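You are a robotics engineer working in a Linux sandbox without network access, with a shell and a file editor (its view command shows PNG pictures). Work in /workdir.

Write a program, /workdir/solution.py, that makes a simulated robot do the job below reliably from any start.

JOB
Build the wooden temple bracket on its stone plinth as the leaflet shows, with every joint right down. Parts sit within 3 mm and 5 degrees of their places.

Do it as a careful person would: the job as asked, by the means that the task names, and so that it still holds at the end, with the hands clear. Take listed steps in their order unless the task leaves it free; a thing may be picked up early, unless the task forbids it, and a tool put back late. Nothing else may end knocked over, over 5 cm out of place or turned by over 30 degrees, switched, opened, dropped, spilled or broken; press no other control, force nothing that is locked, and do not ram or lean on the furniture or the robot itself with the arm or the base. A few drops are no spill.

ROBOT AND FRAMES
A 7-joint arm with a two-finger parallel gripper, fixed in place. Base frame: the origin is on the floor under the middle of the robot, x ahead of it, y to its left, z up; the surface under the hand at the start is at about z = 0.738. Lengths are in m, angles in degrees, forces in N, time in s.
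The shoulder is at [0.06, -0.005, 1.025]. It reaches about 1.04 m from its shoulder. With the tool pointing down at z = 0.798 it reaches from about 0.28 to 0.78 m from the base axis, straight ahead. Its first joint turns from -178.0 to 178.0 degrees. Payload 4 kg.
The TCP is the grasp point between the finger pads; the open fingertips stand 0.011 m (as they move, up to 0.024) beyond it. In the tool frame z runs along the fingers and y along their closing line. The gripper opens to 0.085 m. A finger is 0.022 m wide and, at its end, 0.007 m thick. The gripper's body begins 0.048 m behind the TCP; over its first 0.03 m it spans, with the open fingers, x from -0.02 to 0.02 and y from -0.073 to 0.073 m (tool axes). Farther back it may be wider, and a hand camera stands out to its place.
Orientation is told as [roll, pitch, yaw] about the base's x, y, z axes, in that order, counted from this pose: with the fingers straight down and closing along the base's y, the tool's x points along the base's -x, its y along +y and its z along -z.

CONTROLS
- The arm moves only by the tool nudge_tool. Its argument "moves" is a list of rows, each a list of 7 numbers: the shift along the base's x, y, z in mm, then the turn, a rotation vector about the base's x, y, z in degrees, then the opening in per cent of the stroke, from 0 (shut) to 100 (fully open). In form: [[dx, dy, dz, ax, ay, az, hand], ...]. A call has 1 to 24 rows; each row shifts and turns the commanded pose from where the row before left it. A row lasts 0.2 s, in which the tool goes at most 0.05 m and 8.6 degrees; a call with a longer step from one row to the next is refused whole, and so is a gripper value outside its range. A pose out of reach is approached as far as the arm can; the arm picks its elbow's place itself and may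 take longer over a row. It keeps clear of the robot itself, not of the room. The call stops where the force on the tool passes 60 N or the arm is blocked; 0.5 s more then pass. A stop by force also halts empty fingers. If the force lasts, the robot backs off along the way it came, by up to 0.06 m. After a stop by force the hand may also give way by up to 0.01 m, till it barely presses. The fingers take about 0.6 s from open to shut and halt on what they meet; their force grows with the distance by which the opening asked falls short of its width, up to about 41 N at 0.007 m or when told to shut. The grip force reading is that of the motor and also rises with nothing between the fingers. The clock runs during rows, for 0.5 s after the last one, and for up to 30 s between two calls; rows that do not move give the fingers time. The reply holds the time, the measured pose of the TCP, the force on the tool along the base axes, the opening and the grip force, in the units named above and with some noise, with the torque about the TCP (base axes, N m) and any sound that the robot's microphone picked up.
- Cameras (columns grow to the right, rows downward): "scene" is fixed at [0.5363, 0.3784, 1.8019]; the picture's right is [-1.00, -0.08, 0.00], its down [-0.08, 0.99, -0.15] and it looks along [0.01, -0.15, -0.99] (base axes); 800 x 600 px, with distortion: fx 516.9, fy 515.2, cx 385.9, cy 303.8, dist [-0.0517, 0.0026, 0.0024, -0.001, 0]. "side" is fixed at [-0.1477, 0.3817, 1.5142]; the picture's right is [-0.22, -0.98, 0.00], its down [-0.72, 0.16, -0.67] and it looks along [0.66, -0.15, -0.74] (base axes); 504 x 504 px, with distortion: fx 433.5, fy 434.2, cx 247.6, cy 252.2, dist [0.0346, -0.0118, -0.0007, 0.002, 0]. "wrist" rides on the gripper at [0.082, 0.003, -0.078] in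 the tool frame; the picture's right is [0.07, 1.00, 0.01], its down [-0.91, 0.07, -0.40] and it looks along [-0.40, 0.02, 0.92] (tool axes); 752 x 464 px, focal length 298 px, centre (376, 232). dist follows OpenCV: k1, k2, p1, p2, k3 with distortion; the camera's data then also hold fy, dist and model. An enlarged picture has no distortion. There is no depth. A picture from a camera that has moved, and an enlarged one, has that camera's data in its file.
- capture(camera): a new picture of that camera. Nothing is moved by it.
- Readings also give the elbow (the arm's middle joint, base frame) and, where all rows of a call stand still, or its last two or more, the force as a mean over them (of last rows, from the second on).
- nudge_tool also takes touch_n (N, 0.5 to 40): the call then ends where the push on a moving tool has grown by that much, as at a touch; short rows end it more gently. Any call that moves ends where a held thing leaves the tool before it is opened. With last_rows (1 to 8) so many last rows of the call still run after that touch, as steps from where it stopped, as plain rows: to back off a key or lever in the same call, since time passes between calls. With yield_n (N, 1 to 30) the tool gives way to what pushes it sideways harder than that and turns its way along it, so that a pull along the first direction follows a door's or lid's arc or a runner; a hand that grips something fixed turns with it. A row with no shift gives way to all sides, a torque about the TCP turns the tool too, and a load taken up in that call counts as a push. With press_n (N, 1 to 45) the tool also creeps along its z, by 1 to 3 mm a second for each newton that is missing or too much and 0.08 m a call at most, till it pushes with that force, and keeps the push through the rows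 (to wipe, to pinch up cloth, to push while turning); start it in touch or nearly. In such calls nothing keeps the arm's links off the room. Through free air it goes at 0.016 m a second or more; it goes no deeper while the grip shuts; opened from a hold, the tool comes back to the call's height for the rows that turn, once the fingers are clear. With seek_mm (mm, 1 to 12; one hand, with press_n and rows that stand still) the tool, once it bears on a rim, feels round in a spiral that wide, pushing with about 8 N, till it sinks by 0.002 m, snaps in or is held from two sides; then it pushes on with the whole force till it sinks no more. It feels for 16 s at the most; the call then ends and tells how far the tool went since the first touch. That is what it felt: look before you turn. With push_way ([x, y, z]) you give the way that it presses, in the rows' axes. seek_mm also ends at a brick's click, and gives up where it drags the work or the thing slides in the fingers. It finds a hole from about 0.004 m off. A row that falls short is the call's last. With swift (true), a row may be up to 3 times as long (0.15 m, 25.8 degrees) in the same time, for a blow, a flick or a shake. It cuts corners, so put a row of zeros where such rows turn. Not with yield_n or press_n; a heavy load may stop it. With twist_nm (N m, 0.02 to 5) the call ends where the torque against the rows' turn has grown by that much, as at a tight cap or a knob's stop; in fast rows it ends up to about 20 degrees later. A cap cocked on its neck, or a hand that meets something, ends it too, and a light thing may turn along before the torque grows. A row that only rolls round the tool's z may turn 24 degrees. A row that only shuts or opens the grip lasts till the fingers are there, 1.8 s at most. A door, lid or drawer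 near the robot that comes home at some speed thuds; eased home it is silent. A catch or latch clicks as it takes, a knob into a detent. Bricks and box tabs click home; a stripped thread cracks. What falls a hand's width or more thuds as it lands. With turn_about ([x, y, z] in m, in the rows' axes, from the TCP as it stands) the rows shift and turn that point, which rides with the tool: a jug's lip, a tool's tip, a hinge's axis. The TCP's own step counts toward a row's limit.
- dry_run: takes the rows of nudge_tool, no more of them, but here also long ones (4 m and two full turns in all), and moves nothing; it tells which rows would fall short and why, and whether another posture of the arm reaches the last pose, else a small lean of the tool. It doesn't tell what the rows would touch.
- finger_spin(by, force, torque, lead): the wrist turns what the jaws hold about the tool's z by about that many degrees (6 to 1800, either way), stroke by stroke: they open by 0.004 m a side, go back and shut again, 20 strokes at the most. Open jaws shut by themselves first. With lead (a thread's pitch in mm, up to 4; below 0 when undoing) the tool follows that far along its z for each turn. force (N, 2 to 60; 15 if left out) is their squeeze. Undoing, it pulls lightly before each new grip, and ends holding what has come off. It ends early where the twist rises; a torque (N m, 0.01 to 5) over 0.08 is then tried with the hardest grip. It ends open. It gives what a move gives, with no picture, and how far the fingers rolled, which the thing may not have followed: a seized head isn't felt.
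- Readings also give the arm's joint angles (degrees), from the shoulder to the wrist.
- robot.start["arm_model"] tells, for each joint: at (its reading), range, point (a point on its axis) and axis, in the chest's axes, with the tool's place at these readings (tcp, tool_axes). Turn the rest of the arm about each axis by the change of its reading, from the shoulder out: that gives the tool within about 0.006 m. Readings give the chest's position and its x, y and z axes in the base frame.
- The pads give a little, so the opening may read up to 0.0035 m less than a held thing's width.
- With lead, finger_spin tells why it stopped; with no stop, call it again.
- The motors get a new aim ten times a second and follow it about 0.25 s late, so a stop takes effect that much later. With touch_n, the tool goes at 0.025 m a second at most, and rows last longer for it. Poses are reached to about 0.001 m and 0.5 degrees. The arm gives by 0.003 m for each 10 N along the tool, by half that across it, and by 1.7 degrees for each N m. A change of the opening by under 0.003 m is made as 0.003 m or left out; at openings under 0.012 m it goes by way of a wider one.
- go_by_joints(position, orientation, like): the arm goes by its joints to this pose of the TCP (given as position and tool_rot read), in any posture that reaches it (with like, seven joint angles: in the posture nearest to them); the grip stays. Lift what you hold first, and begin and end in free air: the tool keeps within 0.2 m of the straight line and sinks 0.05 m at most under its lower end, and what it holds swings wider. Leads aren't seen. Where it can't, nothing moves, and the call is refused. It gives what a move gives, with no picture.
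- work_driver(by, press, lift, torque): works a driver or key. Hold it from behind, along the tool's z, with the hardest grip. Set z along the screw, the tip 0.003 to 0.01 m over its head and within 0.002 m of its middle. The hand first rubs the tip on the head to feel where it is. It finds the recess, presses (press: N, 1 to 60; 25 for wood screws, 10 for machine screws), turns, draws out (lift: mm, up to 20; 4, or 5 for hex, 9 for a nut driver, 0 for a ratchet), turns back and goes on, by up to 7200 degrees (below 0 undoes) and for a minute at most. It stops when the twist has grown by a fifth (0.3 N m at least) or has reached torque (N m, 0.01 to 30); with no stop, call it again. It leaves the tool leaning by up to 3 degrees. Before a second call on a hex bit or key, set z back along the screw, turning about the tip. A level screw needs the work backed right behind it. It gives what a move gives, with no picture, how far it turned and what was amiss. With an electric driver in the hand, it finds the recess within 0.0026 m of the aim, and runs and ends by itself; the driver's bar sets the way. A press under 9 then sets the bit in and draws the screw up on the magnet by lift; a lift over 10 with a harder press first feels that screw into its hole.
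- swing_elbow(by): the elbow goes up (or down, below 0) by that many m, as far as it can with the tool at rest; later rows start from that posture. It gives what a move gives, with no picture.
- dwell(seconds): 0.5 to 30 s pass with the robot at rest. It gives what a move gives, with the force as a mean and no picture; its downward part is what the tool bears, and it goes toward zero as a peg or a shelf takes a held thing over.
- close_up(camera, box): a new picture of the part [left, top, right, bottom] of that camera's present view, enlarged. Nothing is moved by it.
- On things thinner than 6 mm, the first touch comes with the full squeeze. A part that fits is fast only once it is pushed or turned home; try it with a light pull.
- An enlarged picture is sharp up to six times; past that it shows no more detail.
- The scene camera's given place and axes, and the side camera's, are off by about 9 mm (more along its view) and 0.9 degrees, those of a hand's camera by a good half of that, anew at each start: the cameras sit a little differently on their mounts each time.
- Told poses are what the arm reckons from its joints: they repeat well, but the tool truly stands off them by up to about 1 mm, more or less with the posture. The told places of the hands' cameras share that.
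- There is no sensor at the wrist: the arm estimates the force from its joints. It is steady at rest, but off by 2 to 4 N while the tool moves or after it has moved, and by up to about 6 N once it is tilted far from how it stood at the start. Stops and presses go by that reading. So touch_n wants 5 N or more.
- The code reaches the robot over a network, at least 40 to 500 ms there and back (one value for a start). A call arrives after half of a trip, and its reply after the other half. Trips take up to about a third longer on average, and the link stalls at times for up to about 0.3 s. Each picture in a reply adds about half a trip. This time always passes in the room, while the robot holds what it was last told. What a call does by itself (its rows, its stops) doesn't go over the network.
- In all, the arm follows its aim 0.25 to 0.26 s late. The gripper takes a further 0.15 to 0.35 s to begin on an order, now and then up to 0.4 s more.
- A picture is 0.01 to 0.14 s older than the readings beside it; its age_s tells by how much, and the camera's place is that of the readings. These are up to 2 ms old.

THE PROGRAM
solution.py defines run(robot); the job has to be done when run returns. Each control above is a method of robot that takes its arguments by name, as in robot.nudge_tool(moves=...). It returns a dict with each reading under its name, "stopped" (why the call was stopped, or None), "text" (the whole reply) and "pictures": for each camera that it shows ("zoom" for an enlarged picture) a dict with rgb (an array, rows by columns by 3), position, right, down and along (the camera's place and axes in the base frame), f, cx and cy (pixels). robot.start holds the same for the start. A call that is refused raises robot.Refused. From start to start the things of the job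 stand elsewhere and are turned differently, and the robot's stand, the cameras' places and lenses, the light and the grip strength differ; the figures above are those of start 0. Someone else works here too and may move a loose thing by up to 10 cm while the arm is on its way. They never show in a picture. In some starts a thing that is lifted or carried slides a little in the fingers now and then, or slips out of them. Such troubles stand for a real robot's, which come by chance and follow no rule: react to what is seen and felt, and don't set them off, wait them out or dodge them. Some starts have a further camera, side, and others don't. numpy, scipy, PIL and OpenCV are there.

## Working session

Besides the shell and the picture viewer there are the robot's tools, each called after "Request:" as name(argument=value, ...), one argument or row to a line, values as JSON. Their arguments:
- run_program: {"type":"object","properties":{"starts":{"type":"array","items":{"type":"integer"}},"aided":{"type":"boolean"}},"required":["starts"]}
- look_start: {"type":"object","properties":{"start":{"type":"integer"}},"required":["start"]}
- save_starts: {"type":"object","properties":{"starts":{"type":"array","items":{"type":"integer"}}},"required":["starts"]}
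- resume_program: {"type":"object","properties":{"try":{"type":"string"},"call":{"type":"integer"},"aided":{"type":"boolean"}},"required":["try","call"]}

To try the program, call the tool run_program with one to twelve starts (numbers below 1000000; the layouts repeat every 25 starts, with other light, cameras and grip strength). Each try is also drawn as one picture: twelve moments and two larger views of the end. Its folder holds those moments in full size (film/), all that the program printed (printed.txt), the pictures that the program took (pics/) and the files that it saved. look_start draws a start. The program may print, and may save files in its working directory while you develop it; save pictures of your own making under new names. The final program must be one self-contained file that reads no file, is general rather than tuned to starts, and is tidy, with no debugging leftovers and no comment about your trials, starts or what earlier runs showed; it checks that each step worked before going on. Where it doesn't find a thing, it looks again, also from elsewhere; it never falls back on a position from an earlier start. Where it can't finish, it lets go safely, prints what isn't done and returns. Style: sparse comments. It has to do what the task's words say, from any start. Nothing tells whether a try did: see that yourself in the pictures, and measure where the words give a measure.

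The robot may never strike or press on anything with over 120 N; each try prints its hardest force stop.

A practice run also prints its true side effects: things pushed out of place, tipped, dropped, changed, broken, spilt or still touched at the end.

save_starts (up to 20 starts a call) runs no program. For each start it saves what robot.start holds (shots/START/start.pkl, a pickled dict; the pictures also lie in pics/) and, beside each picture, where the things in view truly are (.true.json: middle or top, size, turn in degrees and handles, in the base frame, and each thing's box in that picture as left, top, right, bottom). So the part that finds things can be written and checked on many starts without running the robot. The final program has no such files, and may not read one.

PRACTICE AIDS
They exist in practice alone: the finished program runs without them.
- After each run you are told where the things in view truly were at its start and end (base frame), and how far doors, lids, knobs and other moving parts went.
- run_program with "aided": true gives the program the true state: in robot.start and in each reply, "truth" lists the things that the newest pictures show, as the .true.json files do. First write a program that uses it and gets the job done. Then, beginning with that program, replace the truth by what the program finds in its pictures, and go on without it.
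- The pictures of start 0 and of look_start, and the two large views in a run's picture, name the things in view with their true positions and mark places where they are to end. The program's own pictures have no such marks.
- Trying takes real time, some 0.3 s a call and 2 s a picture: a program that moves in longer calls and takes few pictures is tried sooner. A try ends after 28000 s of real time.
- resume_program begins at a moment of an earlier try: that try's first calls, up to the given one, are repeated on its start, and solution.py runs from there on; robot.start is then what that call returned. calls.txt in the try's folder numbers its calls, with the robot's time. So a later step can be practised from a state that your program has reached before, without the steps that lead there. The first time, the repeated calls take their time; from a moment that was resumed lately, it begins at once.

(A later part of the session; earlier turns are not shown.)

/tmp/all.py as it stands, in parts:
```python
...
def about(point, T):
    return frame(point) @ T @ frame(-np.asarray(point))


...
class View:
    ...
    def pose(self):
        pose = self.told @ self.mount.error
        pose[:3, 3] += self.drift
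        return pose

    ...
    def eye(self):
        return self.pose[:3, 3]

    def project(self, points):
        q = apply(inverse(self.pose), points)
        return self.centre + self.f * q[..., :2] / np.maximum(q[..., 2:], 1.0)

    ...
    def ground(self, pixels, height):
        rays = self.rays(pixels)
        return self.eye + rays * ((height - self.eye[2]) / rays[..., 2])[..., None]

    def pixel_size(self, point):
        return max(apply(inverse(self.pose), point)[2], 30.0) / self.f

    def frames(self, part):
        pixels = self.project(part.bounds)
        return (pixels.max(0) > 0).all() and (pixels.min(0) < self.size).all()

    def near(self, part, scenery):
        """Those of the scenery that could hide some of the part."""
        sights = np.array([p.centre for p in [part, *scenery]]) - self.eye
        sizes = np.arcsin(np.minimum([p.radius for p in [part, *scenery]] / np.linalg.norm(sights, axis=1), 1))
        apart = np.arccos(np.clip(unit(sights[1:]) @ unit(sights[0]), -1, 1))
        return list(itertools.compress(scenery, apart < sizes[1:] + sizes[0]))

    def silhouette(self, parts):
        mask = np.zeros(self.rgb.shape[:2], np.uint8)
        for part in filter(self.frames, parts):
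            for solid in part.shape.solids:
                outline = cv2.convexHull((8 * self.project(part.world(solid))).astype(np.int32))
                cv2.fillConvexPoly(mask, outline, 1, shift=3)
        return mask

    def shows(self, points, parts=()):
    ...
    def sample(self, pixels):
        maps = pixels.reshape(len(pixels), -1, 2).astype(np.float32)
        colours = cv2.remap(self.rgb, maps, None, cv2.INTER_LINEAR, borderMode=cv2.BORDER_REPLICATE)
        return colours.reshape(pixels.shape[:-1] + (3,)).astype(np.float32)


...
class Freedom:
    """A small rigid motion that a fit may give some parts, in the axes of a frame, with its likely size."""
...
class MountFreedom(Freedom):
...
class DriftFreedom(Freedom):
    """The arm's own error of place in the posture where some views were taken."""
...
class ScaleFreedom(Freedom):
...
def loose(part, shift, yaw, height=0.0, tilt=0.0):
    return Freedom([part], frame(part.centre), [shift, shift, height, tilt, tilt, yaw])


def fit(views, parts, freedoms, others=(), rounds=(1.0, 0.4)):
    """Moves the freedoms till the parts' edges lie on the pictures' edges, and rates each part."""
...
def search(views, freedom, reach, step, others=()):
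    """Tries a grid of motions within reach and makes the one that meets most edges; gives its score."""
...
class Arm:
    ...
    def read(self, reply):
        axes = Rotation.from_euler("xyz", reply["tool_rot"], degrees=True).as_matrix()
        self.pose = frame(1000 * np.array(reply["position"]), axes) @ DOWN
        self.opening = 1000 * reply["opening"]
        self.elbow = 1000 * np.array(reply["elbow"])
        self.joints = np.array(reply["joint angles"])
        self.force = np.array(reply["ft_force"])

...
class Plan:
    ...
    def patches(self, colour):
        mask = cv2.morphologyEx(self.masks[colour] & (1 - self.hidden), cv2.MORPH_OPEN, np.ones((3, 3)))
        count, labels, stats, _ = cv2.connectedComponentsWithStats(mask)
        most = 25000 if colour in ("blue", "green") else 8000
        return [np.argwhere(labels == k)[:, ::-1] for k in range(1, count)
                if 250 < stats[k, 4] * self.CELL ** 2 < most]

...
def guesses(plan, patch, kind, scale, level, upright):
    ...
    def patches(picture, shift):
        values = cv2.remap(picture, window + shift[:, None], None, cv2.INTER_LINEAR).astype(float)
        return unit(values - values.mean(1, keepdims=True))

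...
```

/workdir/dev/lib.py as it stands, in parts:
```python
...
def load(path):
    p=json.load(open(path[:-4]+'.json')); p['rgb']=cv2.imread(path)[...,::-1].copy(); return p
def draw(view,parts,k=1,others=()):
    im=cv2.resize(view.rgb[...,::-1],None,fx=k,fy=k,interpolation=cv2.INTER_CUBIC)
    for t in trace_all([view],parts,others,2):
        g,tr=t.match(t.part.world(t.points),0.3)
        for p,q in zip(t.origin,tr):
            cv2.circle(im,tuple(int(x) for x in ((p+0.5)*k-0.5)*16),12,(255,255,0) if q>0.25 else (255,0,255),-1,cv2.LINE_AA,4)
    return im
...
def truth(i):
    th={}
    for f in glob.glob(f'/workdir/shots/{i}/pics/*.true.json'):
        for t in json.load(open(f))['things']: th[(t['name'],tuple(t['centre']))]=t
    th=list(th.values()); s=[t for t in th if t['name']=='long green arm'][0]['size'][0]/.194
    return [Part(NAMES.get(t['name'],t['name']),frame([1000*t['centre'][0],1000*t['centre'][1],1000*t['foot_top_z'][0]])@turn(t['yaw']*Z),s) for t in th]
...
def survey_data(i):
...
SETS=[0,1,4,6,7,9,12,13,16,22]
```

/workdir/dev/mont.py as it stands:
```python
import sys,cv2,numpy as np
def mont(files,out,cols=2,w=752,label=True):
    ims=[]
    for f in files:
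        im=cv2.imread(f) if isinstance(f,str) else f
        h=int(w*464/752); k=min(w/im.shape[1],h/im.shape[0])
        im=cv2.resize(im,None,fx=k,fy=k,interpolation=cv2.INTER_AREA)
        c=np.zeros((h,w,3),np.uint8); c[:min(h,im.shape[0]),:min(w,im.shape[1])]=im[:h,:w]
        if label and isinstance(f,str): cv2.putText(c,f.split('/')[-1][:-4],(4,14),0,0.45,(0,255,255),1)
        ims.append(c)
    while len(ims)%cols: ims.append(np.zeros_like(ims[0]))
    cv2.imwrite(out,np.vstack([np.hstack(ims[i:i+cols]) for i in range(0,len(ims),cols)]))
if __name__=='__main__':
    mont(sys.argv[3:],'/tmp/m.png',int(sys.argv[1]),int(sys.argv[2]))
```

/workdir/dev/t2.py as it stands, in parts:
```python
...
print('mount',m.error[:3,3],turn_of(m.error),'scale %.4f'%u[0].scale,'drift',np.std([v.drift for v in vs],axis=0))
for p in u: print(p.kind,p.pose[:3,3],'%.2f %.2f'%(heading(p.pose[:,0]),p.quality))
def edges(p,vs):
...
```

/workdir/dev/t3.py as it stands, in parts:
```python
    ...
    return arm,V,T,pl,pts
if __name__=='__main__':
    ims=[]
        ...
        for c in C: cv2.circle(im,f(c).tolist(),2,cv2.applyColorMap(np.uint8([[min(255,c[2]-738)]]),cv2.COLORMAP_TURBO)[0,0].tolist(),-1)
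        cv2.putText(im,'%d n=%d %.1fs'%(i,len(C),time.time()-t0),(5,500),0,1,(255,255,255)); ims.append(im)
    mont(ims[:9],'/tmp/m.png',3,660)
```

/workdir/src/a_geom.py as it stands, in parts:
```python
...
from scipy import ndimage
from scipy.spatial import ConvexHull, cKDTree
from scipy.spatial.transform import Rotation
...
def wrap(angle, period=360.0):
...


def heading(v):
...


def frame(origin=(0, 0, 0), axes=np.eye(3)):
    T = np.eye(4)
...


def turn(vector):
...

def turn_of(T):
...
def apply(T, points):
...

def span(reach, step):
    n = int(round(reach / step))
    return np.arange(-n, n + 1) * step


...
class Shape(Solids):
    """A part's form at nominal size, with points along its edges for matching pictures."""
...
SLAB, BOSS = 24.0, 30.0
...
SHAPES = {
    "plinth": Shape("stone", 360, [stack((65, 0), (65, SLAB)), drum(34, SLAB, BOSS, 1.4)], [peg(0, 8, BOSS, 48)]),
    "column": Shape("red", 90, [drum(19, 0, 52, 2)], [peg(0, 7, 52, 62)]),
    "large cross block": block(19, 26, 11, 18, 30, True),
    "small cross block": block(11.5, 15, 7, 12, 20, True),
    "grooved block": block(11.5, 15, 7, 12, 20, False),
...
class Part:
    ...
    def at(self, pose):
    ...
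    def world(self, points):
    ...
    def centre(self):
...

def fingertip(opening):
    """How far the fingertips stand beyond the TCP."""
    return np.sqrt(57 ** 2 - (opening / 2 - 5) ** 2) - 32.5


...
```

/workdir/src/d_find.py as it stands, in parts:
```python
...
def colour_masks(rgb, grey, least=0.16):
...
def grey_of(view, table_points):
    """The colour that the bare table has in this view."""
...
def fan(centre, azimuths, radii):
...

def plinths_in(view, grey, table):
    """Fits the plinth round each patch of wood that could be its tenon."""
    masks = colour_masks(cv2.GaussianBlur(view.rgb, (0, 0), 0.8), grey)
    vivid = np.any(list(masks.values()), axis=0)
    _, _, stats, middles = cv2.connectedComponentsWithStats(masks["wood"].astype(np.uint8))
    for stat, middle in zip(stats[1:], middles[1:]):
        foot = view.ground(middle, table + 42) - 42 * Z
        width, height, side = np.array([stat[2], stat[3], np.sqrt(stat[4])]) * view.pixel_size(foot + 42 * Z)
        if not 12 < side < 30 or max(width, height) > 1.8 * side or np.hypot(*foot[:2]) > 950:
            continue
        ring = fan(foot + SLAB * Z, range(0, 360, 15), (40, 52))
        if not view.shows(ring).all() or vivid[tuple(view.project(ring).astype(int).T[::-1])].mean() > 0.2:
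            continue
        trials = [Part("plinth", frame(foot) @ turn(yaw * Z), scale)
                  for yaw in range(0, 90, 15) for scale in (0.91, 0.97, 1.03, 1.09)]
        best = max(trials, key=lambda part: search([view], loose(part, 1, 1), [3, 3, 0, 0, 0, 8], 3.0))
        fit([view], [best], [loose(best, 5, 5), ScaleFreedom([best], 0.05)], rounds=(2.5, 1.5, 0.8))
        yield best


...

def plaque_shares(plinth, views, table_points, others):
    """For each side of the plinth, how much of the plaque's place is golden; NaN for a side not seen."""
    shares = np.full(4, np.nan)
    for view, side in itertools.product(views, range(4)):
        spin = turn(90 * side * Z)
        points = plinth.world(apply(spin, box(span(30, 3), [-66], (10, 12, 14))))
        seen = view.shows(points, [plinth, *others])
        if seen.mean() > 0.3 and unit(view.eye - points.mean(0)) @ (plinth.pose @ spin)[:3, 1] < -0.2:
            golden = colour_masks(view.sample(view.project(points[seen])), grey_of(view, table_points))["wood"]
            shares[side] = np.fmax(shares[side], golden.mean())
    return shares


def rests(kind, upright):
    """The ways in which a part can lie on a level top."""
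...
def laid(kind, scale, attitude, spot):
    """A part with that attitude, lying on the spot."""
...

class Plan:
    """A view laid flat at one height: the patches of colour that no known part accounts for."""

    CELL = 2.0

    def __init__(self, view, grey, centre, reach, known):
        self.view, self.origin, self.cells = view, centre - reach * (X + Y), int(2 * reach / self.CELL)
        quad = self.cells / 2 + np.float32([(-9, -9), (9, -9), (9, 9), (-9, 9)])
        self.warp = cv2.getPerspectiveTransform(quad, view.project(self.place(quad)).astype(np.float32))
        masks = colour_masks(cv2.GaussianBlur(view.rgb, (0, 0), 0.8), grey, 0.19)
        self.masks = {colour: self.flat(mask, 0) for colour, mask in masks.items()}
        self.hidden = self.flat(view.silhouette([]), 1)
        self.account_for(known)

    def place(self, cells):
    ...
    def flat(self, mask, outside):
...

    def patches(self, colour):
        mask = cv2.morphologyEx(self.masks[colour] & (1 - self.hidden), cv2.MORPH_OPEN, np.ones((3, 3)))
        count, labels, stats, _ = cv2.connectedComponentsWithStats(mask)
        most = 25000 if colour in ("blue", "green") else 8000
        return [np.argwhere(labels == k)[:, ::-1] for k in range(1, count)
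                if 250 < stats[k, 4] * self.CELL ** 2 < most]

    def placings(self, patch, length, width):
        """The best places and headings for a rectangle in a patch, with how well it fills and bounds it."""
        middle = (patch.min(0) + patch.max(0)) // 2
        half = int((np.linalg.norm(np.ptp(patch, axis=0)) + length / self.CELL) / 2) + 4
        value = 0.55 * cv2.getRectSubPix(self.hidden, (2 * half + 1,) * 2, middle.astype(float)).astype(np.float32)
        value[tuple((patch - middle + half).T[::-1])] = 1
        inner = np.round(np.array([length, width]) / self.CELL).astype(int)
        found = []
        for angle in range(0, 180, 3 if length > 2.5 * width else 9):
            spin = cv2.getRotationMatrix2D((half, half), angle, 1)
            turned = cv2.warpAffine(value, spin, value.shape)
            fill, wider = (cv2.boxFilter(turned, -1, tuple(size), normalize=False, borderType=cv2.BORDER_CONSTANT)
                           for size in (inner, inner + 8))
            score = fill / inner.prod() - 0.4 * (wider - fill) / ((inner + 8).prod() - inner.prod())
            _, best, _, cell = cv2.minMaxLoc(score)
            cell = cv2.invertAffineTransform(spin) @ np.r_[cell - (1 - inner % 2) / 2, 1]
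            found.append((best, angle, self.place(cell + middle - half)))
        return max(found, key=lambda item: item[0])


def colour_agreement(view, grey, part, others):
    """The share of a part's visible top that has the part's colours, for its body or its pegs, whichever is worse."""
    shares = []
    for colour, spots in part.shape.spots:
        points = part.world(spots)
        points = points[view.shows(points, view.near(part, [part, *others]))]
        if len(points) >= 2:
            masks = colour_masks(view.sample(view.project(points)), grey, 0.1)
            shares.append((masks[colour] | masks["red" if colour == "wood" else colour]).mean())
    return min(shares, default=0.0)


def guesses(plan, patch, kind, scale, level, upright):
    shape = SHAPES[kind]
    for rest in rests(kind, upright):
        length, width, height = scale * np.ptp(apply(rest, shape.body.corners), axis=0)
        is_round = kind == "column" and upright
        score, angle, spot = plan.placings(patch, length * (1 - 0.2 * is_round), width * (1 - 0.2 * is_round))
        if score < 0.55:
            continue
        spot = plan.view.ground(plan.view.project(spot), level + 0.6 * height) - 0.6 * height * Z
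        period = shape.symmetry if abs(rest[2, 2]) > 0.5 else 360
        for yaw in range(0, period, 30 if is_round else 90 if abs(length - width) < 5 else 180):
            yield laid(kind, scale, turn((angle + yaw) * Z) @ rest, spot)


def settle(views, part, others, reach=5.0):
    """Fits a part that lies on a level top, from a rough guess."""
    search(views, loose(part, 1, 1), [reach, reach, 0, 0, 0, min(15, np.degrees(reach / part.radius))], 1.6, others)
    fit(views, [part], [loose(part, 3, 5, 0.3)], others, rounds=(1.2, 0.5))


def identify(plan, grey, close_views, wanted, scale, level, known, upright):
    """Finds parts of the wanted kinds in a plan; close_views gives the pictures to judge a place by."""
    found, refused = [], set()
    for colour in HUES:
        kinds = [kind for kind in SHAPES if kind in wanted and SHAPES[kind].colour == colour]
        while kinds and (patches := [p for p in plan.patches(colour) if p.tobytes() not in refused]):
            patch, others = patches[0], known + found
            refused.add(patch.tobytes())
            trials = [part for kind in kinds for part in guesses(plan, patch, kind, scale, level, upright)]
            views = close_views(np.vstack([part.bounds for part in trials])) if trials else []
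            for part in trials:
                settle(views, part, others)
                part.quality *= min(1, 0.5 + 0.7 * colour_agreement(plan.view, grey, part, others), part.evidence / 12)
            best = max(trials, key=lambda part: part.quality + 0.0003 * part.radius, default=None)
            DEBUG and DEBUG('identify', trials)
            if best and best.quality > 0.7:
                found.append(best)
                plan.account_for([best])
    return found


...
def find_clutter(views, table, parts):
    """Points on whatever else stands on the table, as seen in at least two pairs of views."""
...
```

```bash
cd /workdir && python - <<'E'
s=open('src/d_find.py').read()
a=s.index('def plinths_in'); b=s.index('def plaque_shares')
s=s[:a]+'''def plinths_in(view, grey, centre, reach):
    """Fits the plinth round each patch of wood that could be its tenon."""
    masks = colour_masks(cv2.GaussianBlur(view.rgb, (0, 0), 0.8), grey)
    vivid = np.any(list(masks.values()), axis=0)
    _, _, stats, middles = cv2.connectedComponentsWithStats((masks["wood"] | masks["red"]).astype(np.uint8))
    for stat, middle in zip(stats[1:], middles[1:]):
        foot = view.ground(middle, centre[2] + 42) - 42 * Z
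        width, height, side = np.array([stat[2], stat[3], np.sqrt(stat[4])]) * view.pixel_size(foot + 42 * Z)
        if not 12 < side < 34 or max(width, height) > 1.8 * side or np.linalg.norm(foot - centre) > reach:
            continue
        ring = fan(foot + SLAB * Z, range(0, 360, 15), (36, 48))
        ring = view.project(ring[view.shows(ring)]).astype(int)
        if len(ring) < 36 or vivid[ring[:, 1], ring[:, 0]].mean() > 0.3:
            continue
        trials = [Part("plinth", frame(foot) @ turn(yaw * Z), scale)
                  for yaw in range(0, 90, 15) for scale in (0.87, 0.93, 0.99, 1.05, 1.11)]
        best = max(trials, key=lambda part: search([view], loose(part, 1, 1), [3, 3, 0, 0, 0, 8], 3.0))
        fit([view], [best], [loose(best, 5, 5, 0, 0.7), ScaleFreedom([best], 0.05)], rounds=(2.5, 1.5, 0.8))
        if best.quality > 0.35:
            yield best


def find_plinth(views, table_points):
    """The plinth that most views agree on."""
    found = [part for view in views
             for part in plinths_in(view, grey_of(view, table_points), table_points.mean(0), 500)]
    backing = [sum(other.quality - 0.3 for other in found if mismatch(part, other) < 30) for part in found]
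    if max(backing, default=0) < 0.5:
        return None
    leader = found[int(np.argmax(backing))]
    best = max((part for part in found if mismatch(part, leader) < 30), key=lambda part: part.quality)
    return best.at(levelled(best.pose))


def aim_camera(view, seen, true):
    """Corrects a camera's mount so that things seen at some places come to lie at their true ones."""
    pixels = view.project(seen)

    def errors(twist):
        view.mount.error = frame(12 * twist[:3]) @ turn(0.7 * twist[3:])
        return np.r_[(view.project(true) - pixels).ravel() * view.pixel_size(true[0]), twist]

    errors(least_squares(errors, np.zeros(6), loss="soft_l1", f_scale=3).x)


'''+s[b:]
s=s.replace('''def colour_agreement(view, grey, part, others):
    """The share of a part's visible top that has the part's colours, for its body or its pegs, whichever is worse."""
    shares = []
    for colour, spots in part.shape.spots:
        points = part.world(spots)
        points = points[view.shows(points, view.near(part, [part, *others]))]
        if len(points) >= 2:
            masks = colour_masks(view.sample(view.project(points)), grey, 0.1)
            shares.append((masks[colour] | masks["red" if colour == "wood" else colour]).mean())
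    return min(shares, default=0.0)
''','''def colour_agreement(views, grey, part, others):
    """The share of a part in sight that has its colour, for its body or its pegs, whichever is worse."""
    shares = []
    for colour, spots in part.shape.spots:
        points, hits = part.world(spots), []
        for view in filter(lambda v: v.frames(part), views):
            seen = view.shows(points, view.near(part, [part, *others]))
            if seen.any():
                masks = colour_masks(view.sample(view.project(points[seen])), grey, 0.1)
                hits += list(masks["wood"] | masks["red"] if colour in ("wood", "red") else masks[colour])
        if len(hits) >= 8:
            shares.append(np.mean(hits))
    return min(shares, default=0.0)
''')
s=s.replace("colour_agreement(plan.view, grey","colour_agreement(views, grey")
s=s.replace('''def settle(views, part, others, reach=5.0):''','''def settle(views, part, others, reach, size_doubt=0.0):''')
s=s.replace('''    fit(views, [part], [loose(part, 3, 5, 0.3)], others, rounds=(1.2, 0.5))
''','''    scale = part.scale
    fit(views, [part], [loose(part, 3, 8), ScaleFreedom([part], size_doubt)], others, rounds=(1.8, 0.7))
    part.scale = scale
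''').replace("settle(views, part, others)\n","settle(views, part, others, 5, 0.01)\n")
open('src/d_find.py','w').write(s)
s=open('src/a_geom.py').read()
s=s.replace("from scipy.spatial import","from scipy.optimize import least_squares\nfrom scipy.spatial import")
s=s.replace('''def span(''','''def levelled(T):
    return frame(T[:3, 3]) @ turn(heading(T[:, 0]) * Z)


def span(''')
s=s.replace('''def fingertip(''','''def alike(part):
    """The poses in which a part looks the same as it does now."""
    return [part.pose @ turn(yaw * Z) for yaw in range(0, 360, part.shape.symmetry)]


def mismatch(part, other):
    return min(np.linalg.norm(part.at(pose).bounds - other.bounds, axis=1).max() for pose in alike(part))


def fingertip(''').replace('Shape("stone", 360,','Shape("stone", 90,')
open('src/a_geom.py','w').write(s)
E
cat > dev/t4.py <<'E'
from lib import *
import lib
def stage(i,tag='calfull'):
    arm,V=survey_data(i); T=truth(i); tp=[p for p in T if p.kind=='plinth'][0]
    sc=arm.first['scene']; az0=heading(sc.ground(sc.centre,738)-arm.shoulder)
    pts=fan(np.array([60,0,738.]),az0+span(25,2),range(450,700,15))
    t0=time.time(); pl=find_plinth(V['sweep'],pts); vs=[]
    for v in V[tag]+V['sweep']:
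        s=max(plinths_in(v,grey_of(v,pts),pl.pose[:3,3],45),key=lambda p:p.quality,default=None)
        if s: v.drift=pl.centre-v.eye-(s.centre-v.eye)*pl.scale/s.scale; vs.append(v)
    m=arm.mounts['wrist']
    fit(vs,[pl],[loose(pl,15,3,15),ScaleFreedom([pl],.05),MountFreedom(m,[5,5,7,.6,.6,.6])]+[DriftFreedom([v],0.3) for v in vs],rounds=(2.5,1.5,.8,.4))
    z0=pl.pose[2,3]; tiles=V['tile']; v=V['scene'][0]
    s=max(plinths_in(v,grey_of(v,pts),pl.pose[:3,3],80),key=lambda p:p.quality)
    s.pose=min(alike(s),key=lambda P:np.abs(P-pl.pose)[:2,:2].sum())
    aim_camera(v,s.bounds,pl.bounds)
    known=[pl]; rows=[]
    def dbg(tag,tr):
        if tr:
            tr=sorted(tr,key=lambda p:-p.quality); t=min(T,key=lambda t:np.linalg.norm(t.centre-tr[0].centre))
            ok=np.linalg.norm(t.centre-tr[0].centre)<14
            rows.append(('T' if ok and t.kind==tr[0].kind and abs(wrap(heading(t.pose[:,0])-heading(tr[0].pose[:,0]),t.shape.symmetry))<6 else 'W' if ok else 'B' if 'beam' in tr[0].kind else 'F',tr[0].quality,tr[1].quality if len(tr)>1 else 0,tr[0].kind))
    lib.DEBUG=dbg
    for v in V['scene']:
        tl=[t for t in tiles if 0<int(t.name)-int(v.name)<14]
        g=grey_of(v,pts); plan=Plan(v,g,pl.pose[:3,3]+14*Z,560,known)
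        known+=identify(plan,g,lambda p:tl,[k for k in SHAPES],pl.scale/.992,z0,known,True)
    print(i,'views',len(vs),'n',len(known),'%.1fs'%(time.time()-t0),'low',['%.2f/%.2f %s'%r[1:] for r in sorted(r for r in rows if r[0] in 'TB' and r[1]>0.3)[:2]],'wrong',['%.2f/%.2f %s'%r[1:] for r in rows if r[0]=='W' and r[1]>0.3],'false',['%.2f %s'%r[1::2] for r in sorted(r for r in rows if r[0]=='F')[-2:]])
    seen=np.array([p.centre for p in known]); vs=V[tag]+V['sweep']
    for p in known[1:]: settle(vs,p,known,9)
    fit(vs,known,[Freedom(known,np.eye(4),[0,0,3,0,0,0]),ScaleFreedom(known[1:],.02),ScaleFreedom([pl],.02),MountFreedom(m,[3,3,3,.4,.4,.4])]+[loose(p,3,3) for p in known]+[DriftFreedom([v],0.15) for v in vs],rounds=(1.2,.6,.4))
    aim_camera(V['scene'][0],seen,np.array([p.centre for p in known]))
    E=np.array([p.pose[:3,3]-t.pose[:3,3] for p in known for t in T if np.linalg.norm(t.centre-p.centre)<14])
    print('   err',E.mean(0),E.std(0),np.abs(E).max(0),'s %.4f pl %.4f'%(known[1].scale/tp.scale,pl.scale/known[1].scale),m.error[:3,3],turn_of(m.error),'dr %.2f'%np.std([v.drift for v in vs]),'q',np.sort([p.quality for p in known[1:]])[:3],'%.1fs'%(time.time()-t0))
    return arm,V,T,known,pts
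if __name__=='__main__':
    ims=[]
    for i in SETS:
        arm,V,T,known,pts=stage(i); pl=known[0]
        t0=time.time(); C=find_clutter(V['sweep'],pl.pose[2,3],known)
        im=np.zeros((520,840,3),np.uint8)
        az=heading(pl.centre); f=lambda p:(np.array([420,680])-0.6*apply(turn(-az*Z),p)[...,1::-1]).astype(np.int32)
        for p in known: cv2.polylines(im,[cv2.convexHull(f(p.corners))],True,(200,200,200))
        for c in C: cv2.circle(im,f(c).tolist(),2,cv2.applyColorMap(np.uint8([[min(255,c[2]-738)]]),cv2.COLORMAP_TURBO)[0,0].tolist(),-1)
        cv2.putText(im,'%d n=%d %.1fs'%(i,len(C),time.time()-t0),(5,500),0,1,(255,255,255)); ims.append(im)
        pickle.dump(([(p.kind,p.pose,p.scale) for p in known],C,{k:m.error for k,m in arm.mounts.items()}),open(f'/workdir/dev/known{i}.pkl','wb'))
    mont(ims[:9],'/tmp/m.png',3,660)
E
rm -f /tmp/m.png; python dev/t4.py
```

```text
0 views 13 n 18 9.0s low ['0.86/0.26 blue beam', '0.88/0.33 blue beam'] wrong [] false ['0.41 column', '0.44 grooved block']
   err [0.09 0.13 0.63] [0.33 0.41 0.  ] [0.65 0.7  0.63] s 0.9991 pl 1.0031 [-2.97 -1.55  7.73] [-0.14 -0.21  0.38] dr 0.16 q [0.47 0.48 0.51] 11.6s
1 views 13 n 16 7.5s low ['0.49/0.26 blue beam', '0.49/0.26 blue beam'] wrong ['0.31/0.27 column'] false ['0.45 small cross block', '0.52 grooved block']
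   err [-0.16 -0.54  0.23] [0.37 0.42 0.  ] [1.06 1.23 0.23] s 0.9954 pl 0.9979 [ 1.71 -3.44  2.38] [-0.22 -0.03  0.15] dr 0.14 q [0.61 0.73 0.73] 9.7s
4 views 13 n 18 9.6s low ['0.91/0.22 blue beam', '0.92/0.20 blue beam'] wrong ['0.33/0.31 column', '0.33/0.32 column'] false ['0.31 short blue arm', '0.37 small cross block']
   err [0.23 0.01 0.65] [0.32 0.39 0.  ] [0.76 0.63 0.65] s 0.9981 pl 0.9975 [2.04 3.74 1.52] [ 0.65 -0.55  0.06] dr 0.14 q [0.41 0.59 0.74] 12.0s
6 views 13 n 21 8.6s low ['0.94/0.27 blue beam', '0.95/0.21 blue beam'] wrong ['0.69/0.30 column', '0.82/0.29 column'] false ['0.48 grooved block', '0.87 large cross block']
   err [-0.44  0.44  0.01] [0.37 0.41 0.  ] [1.12 1.65 0.01] s 0.9967 pl 0.9980 [-1.02  5.03  3.49] [-0.21 -0.19  0.04] dr 0.20 q [0.32 0.64 0.67] 11.4s
7 views 13 n 18 8.3s low ['0.93/0.26 blue beam', '0.95/0.20 blue beam'] wrong [] false ['0.46 grooved block', '0.58 grooved block']
   err [-0.2  -0.42 -0.81] [0.31 0.38 0.  ] [0.7  0.91 0.81] s 0.9984 pl 0.9986 [1.39 1.51 0.74] [-0.19  0.21  0.3 ] dr 0.19 q [0.73 0.75 0.76] 11.0s
9 views 11 n 17 5.7s low ['0.51/0.33 blue beam', '0.57/0.33 blue beam'] wrong [] false ['0.53 grooved block', '0.79 grooved block']
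   err [0.01 0.36 0.12] [0.29 0.46 0.39] [0.47 0.85 0.7 ] s 0.9995 pl 0.9979 [ 5.55  7.17 10.65] [-0.06 -0.38 -0.21] dr 0.15 q [0.26 0.39 0.48] 7.9s
12 views 13 n 16 8.5s low ['0.35/0.27 blue beam', '0.37/0.27 blue beam'] wrong ['0.31/0.30 column'] false ['0.52 column', '0.59 grooved block']
   err [-0.62 -0.5  -0.5 ] [2.32 2.24 0.  ] [8.27 7.88 0.5 ] s 0.9987 pl 1.0008 [ 0.09 -3.95 -5.22] [ 0.29 -0.85  0.14] dr 0.13 q [0.49 0.63 0.71] 10.8s
13 views 14 n 18 8.2s low ['0.92/0.23 blue beam', '0.95/0.28 blue beam'] wrong ['0.38/0.32 column'] false ['0.37 grooved block', '0.44 grooved block']
   err [ 0.2  -0.61 -0.37] [0.28 0.28 0.  ] [0.76 1.17 0.37] s 0.9993 pl 0.9982 [ 4.38 -2.74 10.  ] [ 0.29 -0.43  0.05] dr 0.16 q [0.7  0.7  0.71] 11.1s
16 views 12 n 18 8.1s low ['0.89/0.21 blue beam', '0.92/0.19 blue beam'] wrong [] false ['0.39 grooved block', '0.41 large cross block']
   err [0.26 0.26 0.13] [0.28 0.27 0.  ] [0.71 0.67 0.13] s 1.0001 pl 0.9993 [ 0.5  -1.42  3.3 ] [ 0.1  -0.05 -0.1 ] dr 0.10 q [0.47 0.48 0.51] 10.5s
22 views 11 n 20 7.6s low ['0.96/0.19 blue beam', '0.97/0.22 green beam'] wrong [] false ['0.51 grooved block', '0.94 grooved block']
   err [0.19 0.05 0.26] [0.37 0.28 0.  ] [0.82 0.55 0.26] s 0.9967 pl 1.0036 [-3.54 -0.72 -1.16] [-0.16 -0.39  0.41] dr 0.14 q [0.23 0.38 0.58] 10.1s
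```

View /tmp/m.png

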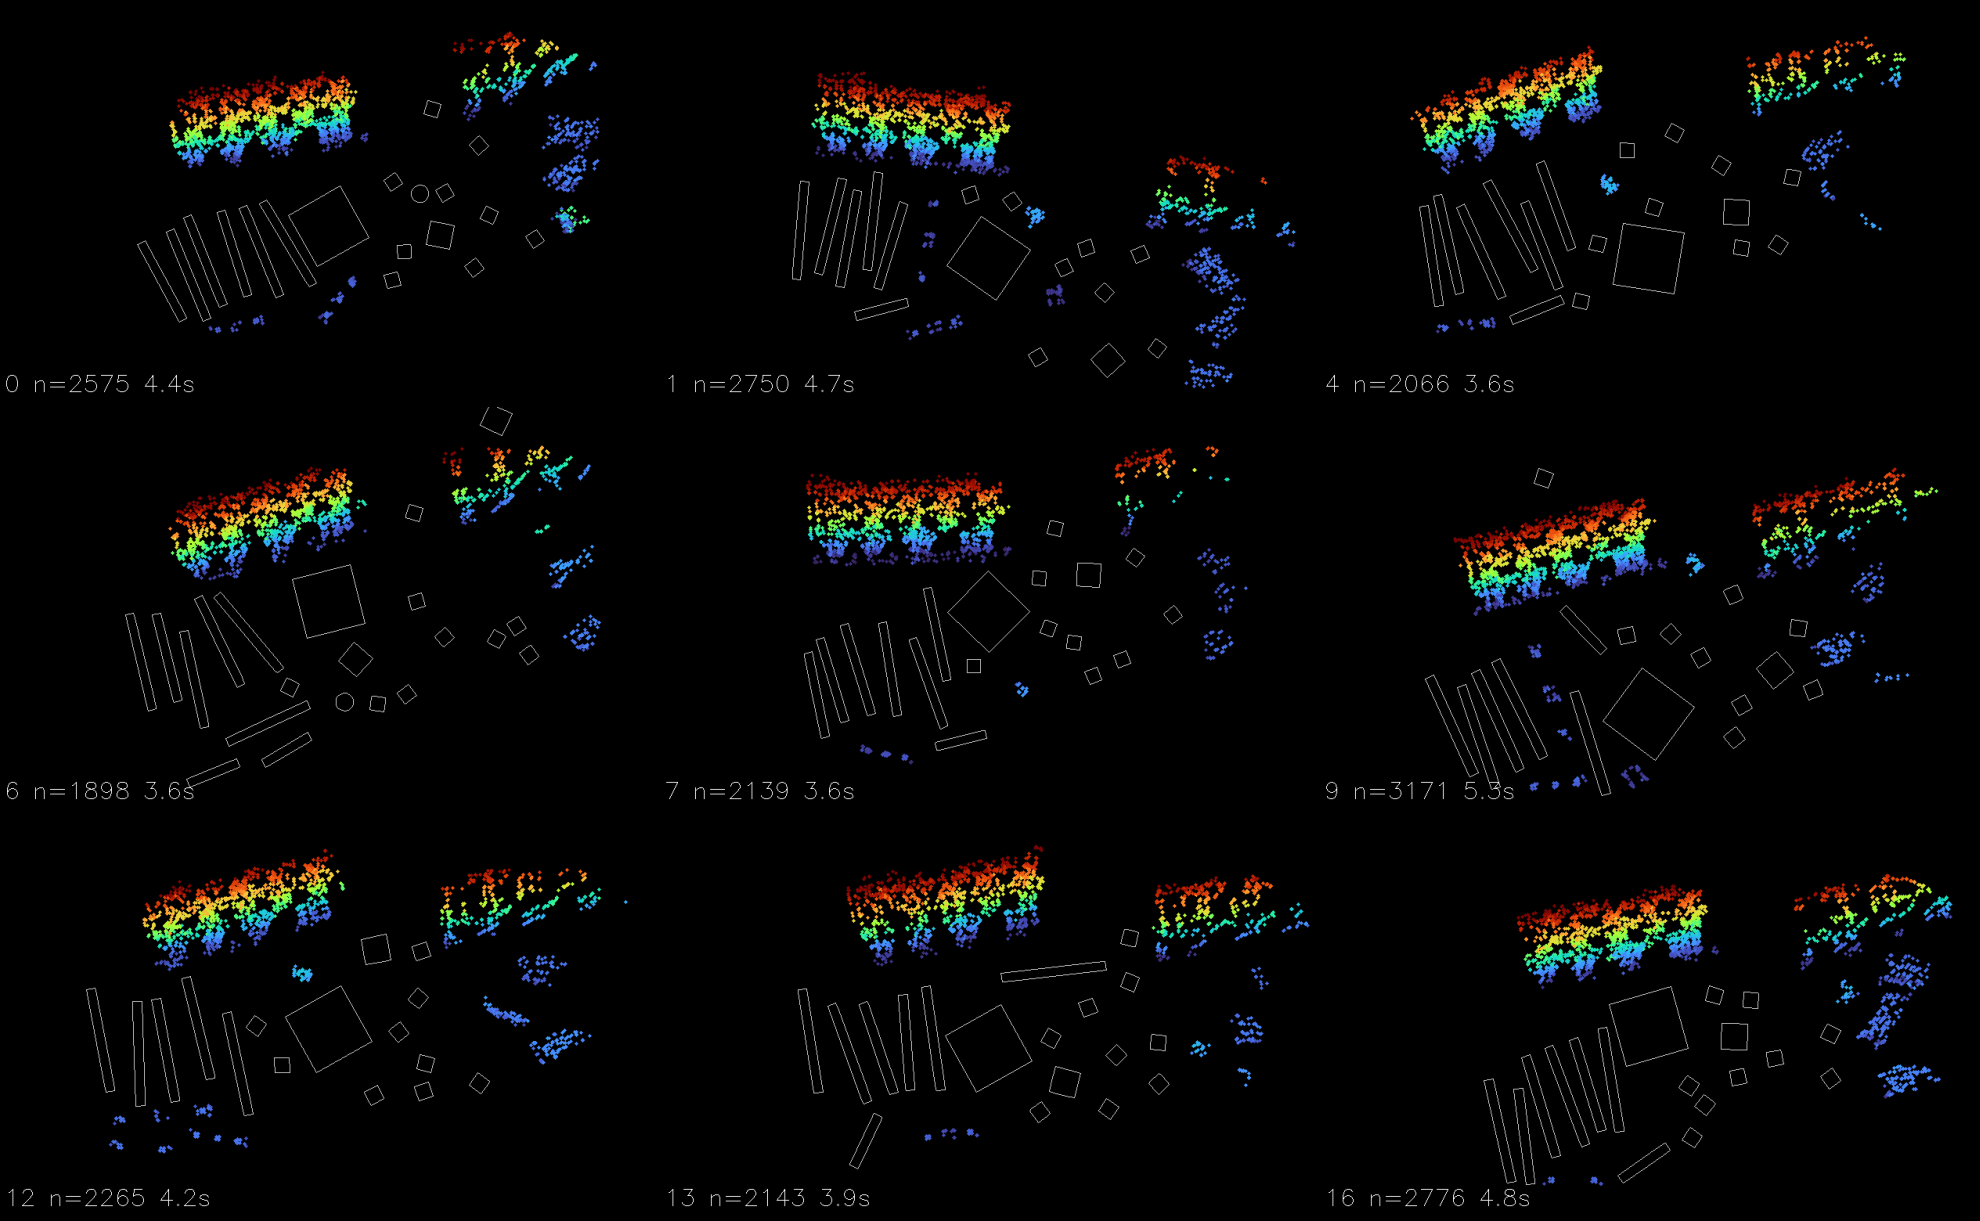

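```bash
cd /workdir && python - <<'E'
s=open('src/d_find.py').read()
s=s.replace('''        self.hidden = self.flat(view.silhouette([]), 1)
''','''        for colour in ("red", "blue", "green"):
            pegs = cv2.dilate(self.masks["wood"], np.ones((3, 3)))
            self.masks[colour] |= pegs & cv2.morphologyEx(self.masks[colour], cv2.MORPH_CLOSE, np.ones((11, 11)))
        self.hidden = self.flat(view.silhouette([]), 1)
''')
open('src/d_find.py','w').write(s)
s=open('dev/t4.py').read()
s=s.replace("    seen=np.array(","    print('   missing',[(t.kind,round(float(max(v.shows(t.corners).mean() for v in tiles)),1)) for t in T if min(np.linalg.norm(t.centre-p.centre) for p in known)>14])\n    seen=np.array(")
s=s.replace("    print('   err'","    0 and print('   err'").replace("t0=time.time(); C=find_clutter(V['sweep'],pl.pose[2,3],known)","t0=time.time(); C=find_clutter(V['sweep'],pl.pose[2,3],known) if len(sys.argv)>1 else []")
open('dev/t4.py','w').write(s)
E
python dev/t4.py
```

```text
0 views 13 n 19 8.6s low ['0.86/0.26 blue beam', '0.88/0.33 blue beam'] wrong [] false ['0.29 column', '0.44 grooved block']
   missing [('short blue arm', 1.0)]
1 views 13 n 18 7.3s low ['0.86/0.20 blue beam', '0.87/0.22 blue beam'] wrong [] false ['0.45 small cross block', '0.52 grooved block']
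   missing [('column', 0.8), ('grooved block', 1.0)]
4 views 13 n 18 8.6s low ['0.91/0.22 blue beam', '0.92/0.20 blue beam'] wrong ['0.35/0.32 column', '0.33/0.32 column'] false ['0.31 short blue arm', '0.37 small cross block']
   missing [('column', 0.5), ('short blue arm', 0.9)]
6 views 13 n 20 8.9s low ['0.94/0.27 blue beam', '0.95/0.21 blue beam'] wrong ['0.70/0.22 column'] false ['0.48 grooved block', '0.87 large cross block']
   missing [('column', 1.0)]
7 views 13 n 19 8.6s low ['0.93/0.26 blue beam', '0.95/0.20 blue beam'] wrong [] false ['0.46 grooved block', '0.58 grooved block']
   missing [('column', 1.0)]
9 views 11 n 19 6.1s low ['0.89/0.28 blue beam', '0.90/0.29 blue beam'] wrong [] false ['0.53 grooved block', '0.79 grooved block']
   missing [('column', 1.0), ('grooved block', 1.0)]
12 views 13 n 17 8.8s low ['0.35/0.27 blue beam', '0.37/0.27 blue beam'] wrong ['0.31/0.30 column', '0.35/0.31 column'] false ['0.52 column', '0.59 grooved block']
   missing [('column', 1.0), ('short blue arm', 0.7), ('long blue arm', 0.9)]
13 views 14 n 19 8.2s low ['0.92/0.23 blue beam', '0.95/0.28 blue beam'] wrong ['0.38/0.32 column'] false ['0.37 grooved block', '0.44 grooved block']
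   missing [('column', 1.0)]
16 views 12 n 19 8.3s low ['0.89/0.21 blue beam', '0.92/0.19 blue beam'] wrong ['0.83/0.37 column'] false ['0.39 grooved block', '0.41 large cross block']
   missing [('short blue arm', 1.0)]
22 views 11 n 20 8.5s low ['0.96/0.19 blue beam', '0.97/0.22 green beam'] wrong [] false ['0.51 grooved block', '0.94 grooved block']
   missing [('short blue arm', 0.8)]
```

```bash
cd /workdir && cat > /tmp/q.py <<'E'
import sys; sys.path.insert(0,'/workdir/dev')
from lib import *
ims=[]
for i in [0,1,4,7,9,12,16]:
    arm,V=survey_data(i); T=truth(i); K,C,M=pickle.load(open(f'/workdir/dev/known{i}.pkl','rb')); K=[Part(*k) for k in K]
    for k in M: arm.mounts[k].error=M[k]
    pl=K[0]; pts=fan(pl.pose[:3,3],range(0,360,5),(110,140))
    for t in T:
        if min(np.linalg.norm(t.centre-p.centre) for p in K)>14:
            v=max(V['scene'],key=lambda v:v.shows(t.corners).mean()); g=grey_of(v,pts)
            plan=Plan(v,g,t.pose[:3,3]+14*Z,90,[]); im=np.zeros((90,90,3),np.uint8)
            for k,c in dict(wood=(0,200,255),red=(0,0,255),blue=(255,80,0),green=(0,255,0)).items(): im[plan.masks[k]>0]=c
            tl=max(V['tile'],key=lambda v:v.shows(t.corners).mean()); q=t.at(t.pose); settle([tl],q,K,5,.01)
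            c=tl.project(t.centre); d=cv2.getRectSubPix(draw(tl,[q]),(200,200),c.tolist())
            print(i,t.kind,'%.2f %.2f'%(q.quality,colour_agreement([tl],g,q,K)),v.shows(t.corners).mean(),[(np.round(p.centre-t.centre)[:2],round(wrap(heading(p.pose[:,0])-heading(t.pose[:,0]),90))) for pa in plan.patches(t.shape.colour) for p in list(guesses(plan,pa,t.kind,t.scale,t.pose[2,3],True))[:1]])
            ims.append(np.hstack([cv2.resize(im,(200,200),interpolation=0),d]))
mont(ims,'/tmp/m.png',4,480)
E
python /tmp/q.py
```

```text
0 short blue arm 0.93 0.75 1.0 [(array([ 11., -11.]), 2)]
1 column 0.97 1.00 1.0 [(array([-12.,   3.]), -11)]
1 grooved block 0.69 1.00 1.0 [(array([ 64., -14.]), 13), (array([ 0., -0.]), 4)]
4 column 0.94 1.00 1.0 [(array([ -2., -15.]), 40)]
4 short blue arm 0.95 0.94 1.0 [(array([  7., -10.]), -1)]
7 column 0.97 0.99 1.0 [(array([-77., -80.]), 12), (array([ -4., -10.]), -42)]
9 column 0.90 1.00 1.0 [(array([-15.,  -2.]), 23)]
9 grooved block 1.00 1.00 1.0 []
12 column 0.97 1.00 1.0 [(array([-13.,  -6.]), 14)]
12 short blue arm 0.89 0.82 1.0 [(array([  7., -14.]), -1), (array([66., 19.]), 8)]
12 long blue arm 0.93 0.74 1.0 [(array([  8., -12.]), 0)]
16 short blue arm 0.89 0.87 1.0 [(array([  4., -10.]), 1)]
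```

View /tmp/m.png

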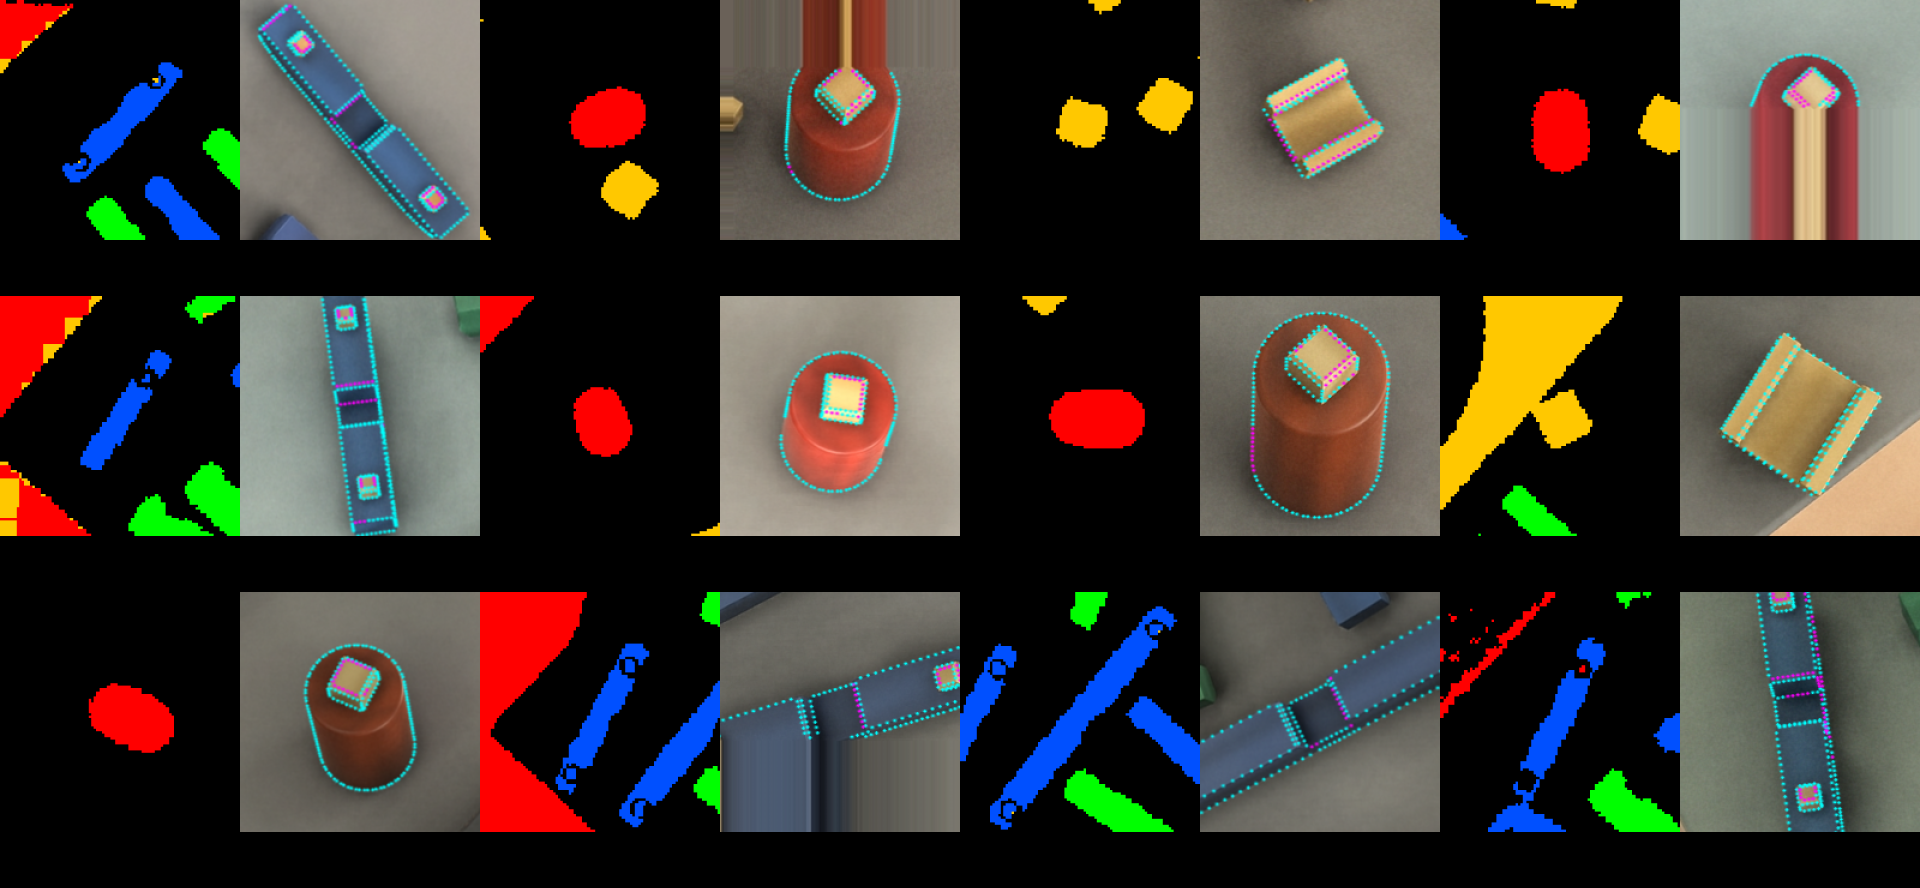

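```bash
cd /workdir && python - <<'E'
s=open('src/d_find.py').read()
a=s.index('        self.masks = {colour: self.flat'); b=s.index('        self.hidden = self.flat(view.sil')
s=s[:a]+'''        pegs, self.masks = cv2.dilate(self.flat(masks["wood"], 0), np.ones((3, 3))), {}
        for colour in masks:
            mask = self.flat(masks[colour], 0)
            if colour != "wood":
                mask = closed(mask | pegs & closed(mask, 11), 5)
            self.masks[colour] = mask & (1 - cv2.dilate(opened(mask, 45), np.ones((3, 3))))
'''+s[b:]
s=s.replace('''class Plan:''','''def opened(mask, size):
    return cv2.morphologyEx(mask, cv2.MORPH_OPEN, np.ones((size, size)))


def closed(mask, size):
    return cv2.morphologyEx(mask, cv2.MORPH_CLOSE, np.ones((size, size)))


class Plan:''')
a=s.index('    def patches('); b=s.index('def colour_agreement')
s=s[:a]+'''    def patches(self, colour):
        count, labels, stats, _ = cv2.connectedComponentsWithStats(opened(self.masks[colour] & (1 - self.hidden), 3))
        most = 25000 if colour in ("blue", "green") else 8000
        return [np.argwhere(labels == k)[:, ::-1] for k in range(1, count)
                if 250 < stats[k, 4] * self.CELL ** 2 < most]

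    def match(self, patch, parts):
        """Shifts each part till its outline best covers the patch; gives the scores."""
        half = int(1.2 * parts[0].radius / self.CELL) + 5
        corner = patch.min(0) - 3 * half // 2
        size = np.ptp(patch, axis=0) + 3 * half + 1
        value = 0.55 * cv2.getRectSubPix(self.hidden, size, corner + (size - 1) / 2).astype(np.float32)
        value[tuple((patch - corner).T[::-1])] = 1
        scores = []
        for part in parts:
            shadow = self.view.ground(self.view.project(part.world(part.shape.body.corners)), self.origin[2])
            middle = (shadow.min(0) + shadow.max(0)) / 2
            outline = cv2.convexHull((8 * ((shadow - middle)[:, :2] / self.CELL + half)).astype(np.int32))
            inner = cv2.fillConvexPoly(np.zeros((2 * half + 1,) * 2, np.float32), outline, 1, shift=3)
            rim = cv2.dilate(inner, np.ones((9, 9))) - inner
            table = cv2.matchTemplate(value, inner / inner.sum() - 0.4 * rim / rim.sum(), cv2.TM_CCORR)
            _, score, _, cell = cv2.minMaxLoc(table)
            part.pose = frame(self.place(corner + cell + half) - middle) @ part.pose
            scores.append(score)
        return np.array(scores)


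'''+s[b:]
a=s.index('def guesses('); b=s.index('def settle')
s=s[:a]+'''def guesses(plan, patch, kind, scale, level, upright):
    shape, spot = SHAPES[kind], np.r_[plan.place(patch.mean(0))[:2], level]
    for rest in rests(kind, upright):
        length, width, _ = np.ptp(apply(rest, shape.corners), axis=0)
        outline = 30 if kind == "column" and upright else 90 if abs(length - width) < 5 else 180
        parts = [laid(kind, scale, turn(yaw * Z) @ rest, spot) for yaw in range(0, outline, 3 if shape.is_bar else 10)]
        scores = plan.match(patch, parts)
        if scores.max() > 0.5:
            best = parts[scores.argmax()]
            for yaw in range(0, shape.symmetry if abs(rest[2, 2]) > 0.5 else 360, outline):
                yield best.at(about(best.centre, turn(yaw * Z)) @ best.pose)


'''+s[b:]
s=s.replace('''    search(views, loose(part, 1, 1), [reach, reach, 0, 0, 0, min(15, np.degrees(reach / part.radius))], 1.6, others)
''','''    search(views, loose(part, 1, 1), [reach, reach, 0, 0, 0, 3 if part.shape.is_bar else 15], 1.4, others)
''').replace("rounds=(1.8, 0.7))","rounds=(1.2, 0.6))")
open('src/d_find.py','w').write(s)
E
python dev/t4.py 1
```

```text
0 views 13 n 21 11.6s low ['0.86/0.25 blue beam', '0.88/0.30 blue beam'] wrong [] false ['0.40 grooved block', '0.71 column']
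   missing []
1 views 13 n 19 11.7s low ['0.86/0.19 blue beam', '0.86/0.21 blue beam'] wrong [] false ['0.52 grooved block', '0.52 grooved block']
   missing [('grooved block', 1.0)]
4 views 13 n 19 11.2s low ['0.91/0.22 blue beam', '0.92/0.23 blue beam'] wrong [] false ['0.43 short blue arm', '0.47 grooved block']
   missing [('short blue arm', 0.9)]
6 views 13 n 20 13.9s low ['0.94/0.27 blue beam', '0.95/0.21 blue beam'] wrong [] false ['0.39 grooved block', '0.54 grooved block']
   missing []
7 views 13 n 20 11.5s low ['0.39/0.20 green beam', '0.93/0.25 blue beam'] wrong [] false ['0.40 column', '0.50 grooved block']
   missing []
9 views 11 n 20 10.6s low ['0.43/0.18 green beam', '0.88/0.24 blue beam'] wrong [] false ['0.59 grooved block', '0.71 grooved block']
   missing [('grooved block', 1.0)]
12 views 13 n 20 11.5s low ['0.92/0.29 blue beam', '0.94/0.27 green beam'] wrong [] false ['0.51 grooved block', '0.66 column']
   missing []
13 views 14 n 20 11.1s low ['0.91/0.22 blue beam', '0.95/0.23 blue beam'] wrong [] false ['0.36 column', '0.39 grooved block']
   missing []
16 views 12 n 20 10.1s low ['0.89/0.20 blue beam', '0.92/0.18 blue beam'] wrong [] false ['0.32 column', '0.37 large cross block']
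   missing []
22 views 11 n 21 11.6s low ['0.96/0.22 blue beam', '0.97/0.22 blue beam'] wrong [] false ['0.51 grooved block', '0.99 grooved block']
   missing []
```

```bash
cd /workdir && sed -i 's/for i in \[0,1,4,7,9,12,16\]/for i in [1,4,9,22]/; s/^    for t in T:/    print(i,len(T),[(p.kind,np.round(p.centre)) for p in K if "beam" not in p.kind and min(np.linalg.norm(t.centre-p.centre) for t in T)>14])\n    for t in T:/; s/mont(ims,.*/mont(ims,"\/tmp\/m.png",2,900)/' /tmp/q.py && python /tmp/q.py
```

```text
1 16 []
1 grooved block 0.68 1.00 1.0 [(array([ 62., -12.]), 16), (array([-0.,  0.]), 6)]
4 16 []
4 short blue arm 0.95 0.94 1.0 [(array([ 12., -17.]), 2)]
9 16 [('grooved block', array([789., 616., 747.]))]
9 grooved block 1.00 1.00 1.0 []
22 16 [('grooved block', array([751., 720., 757.]))]
```

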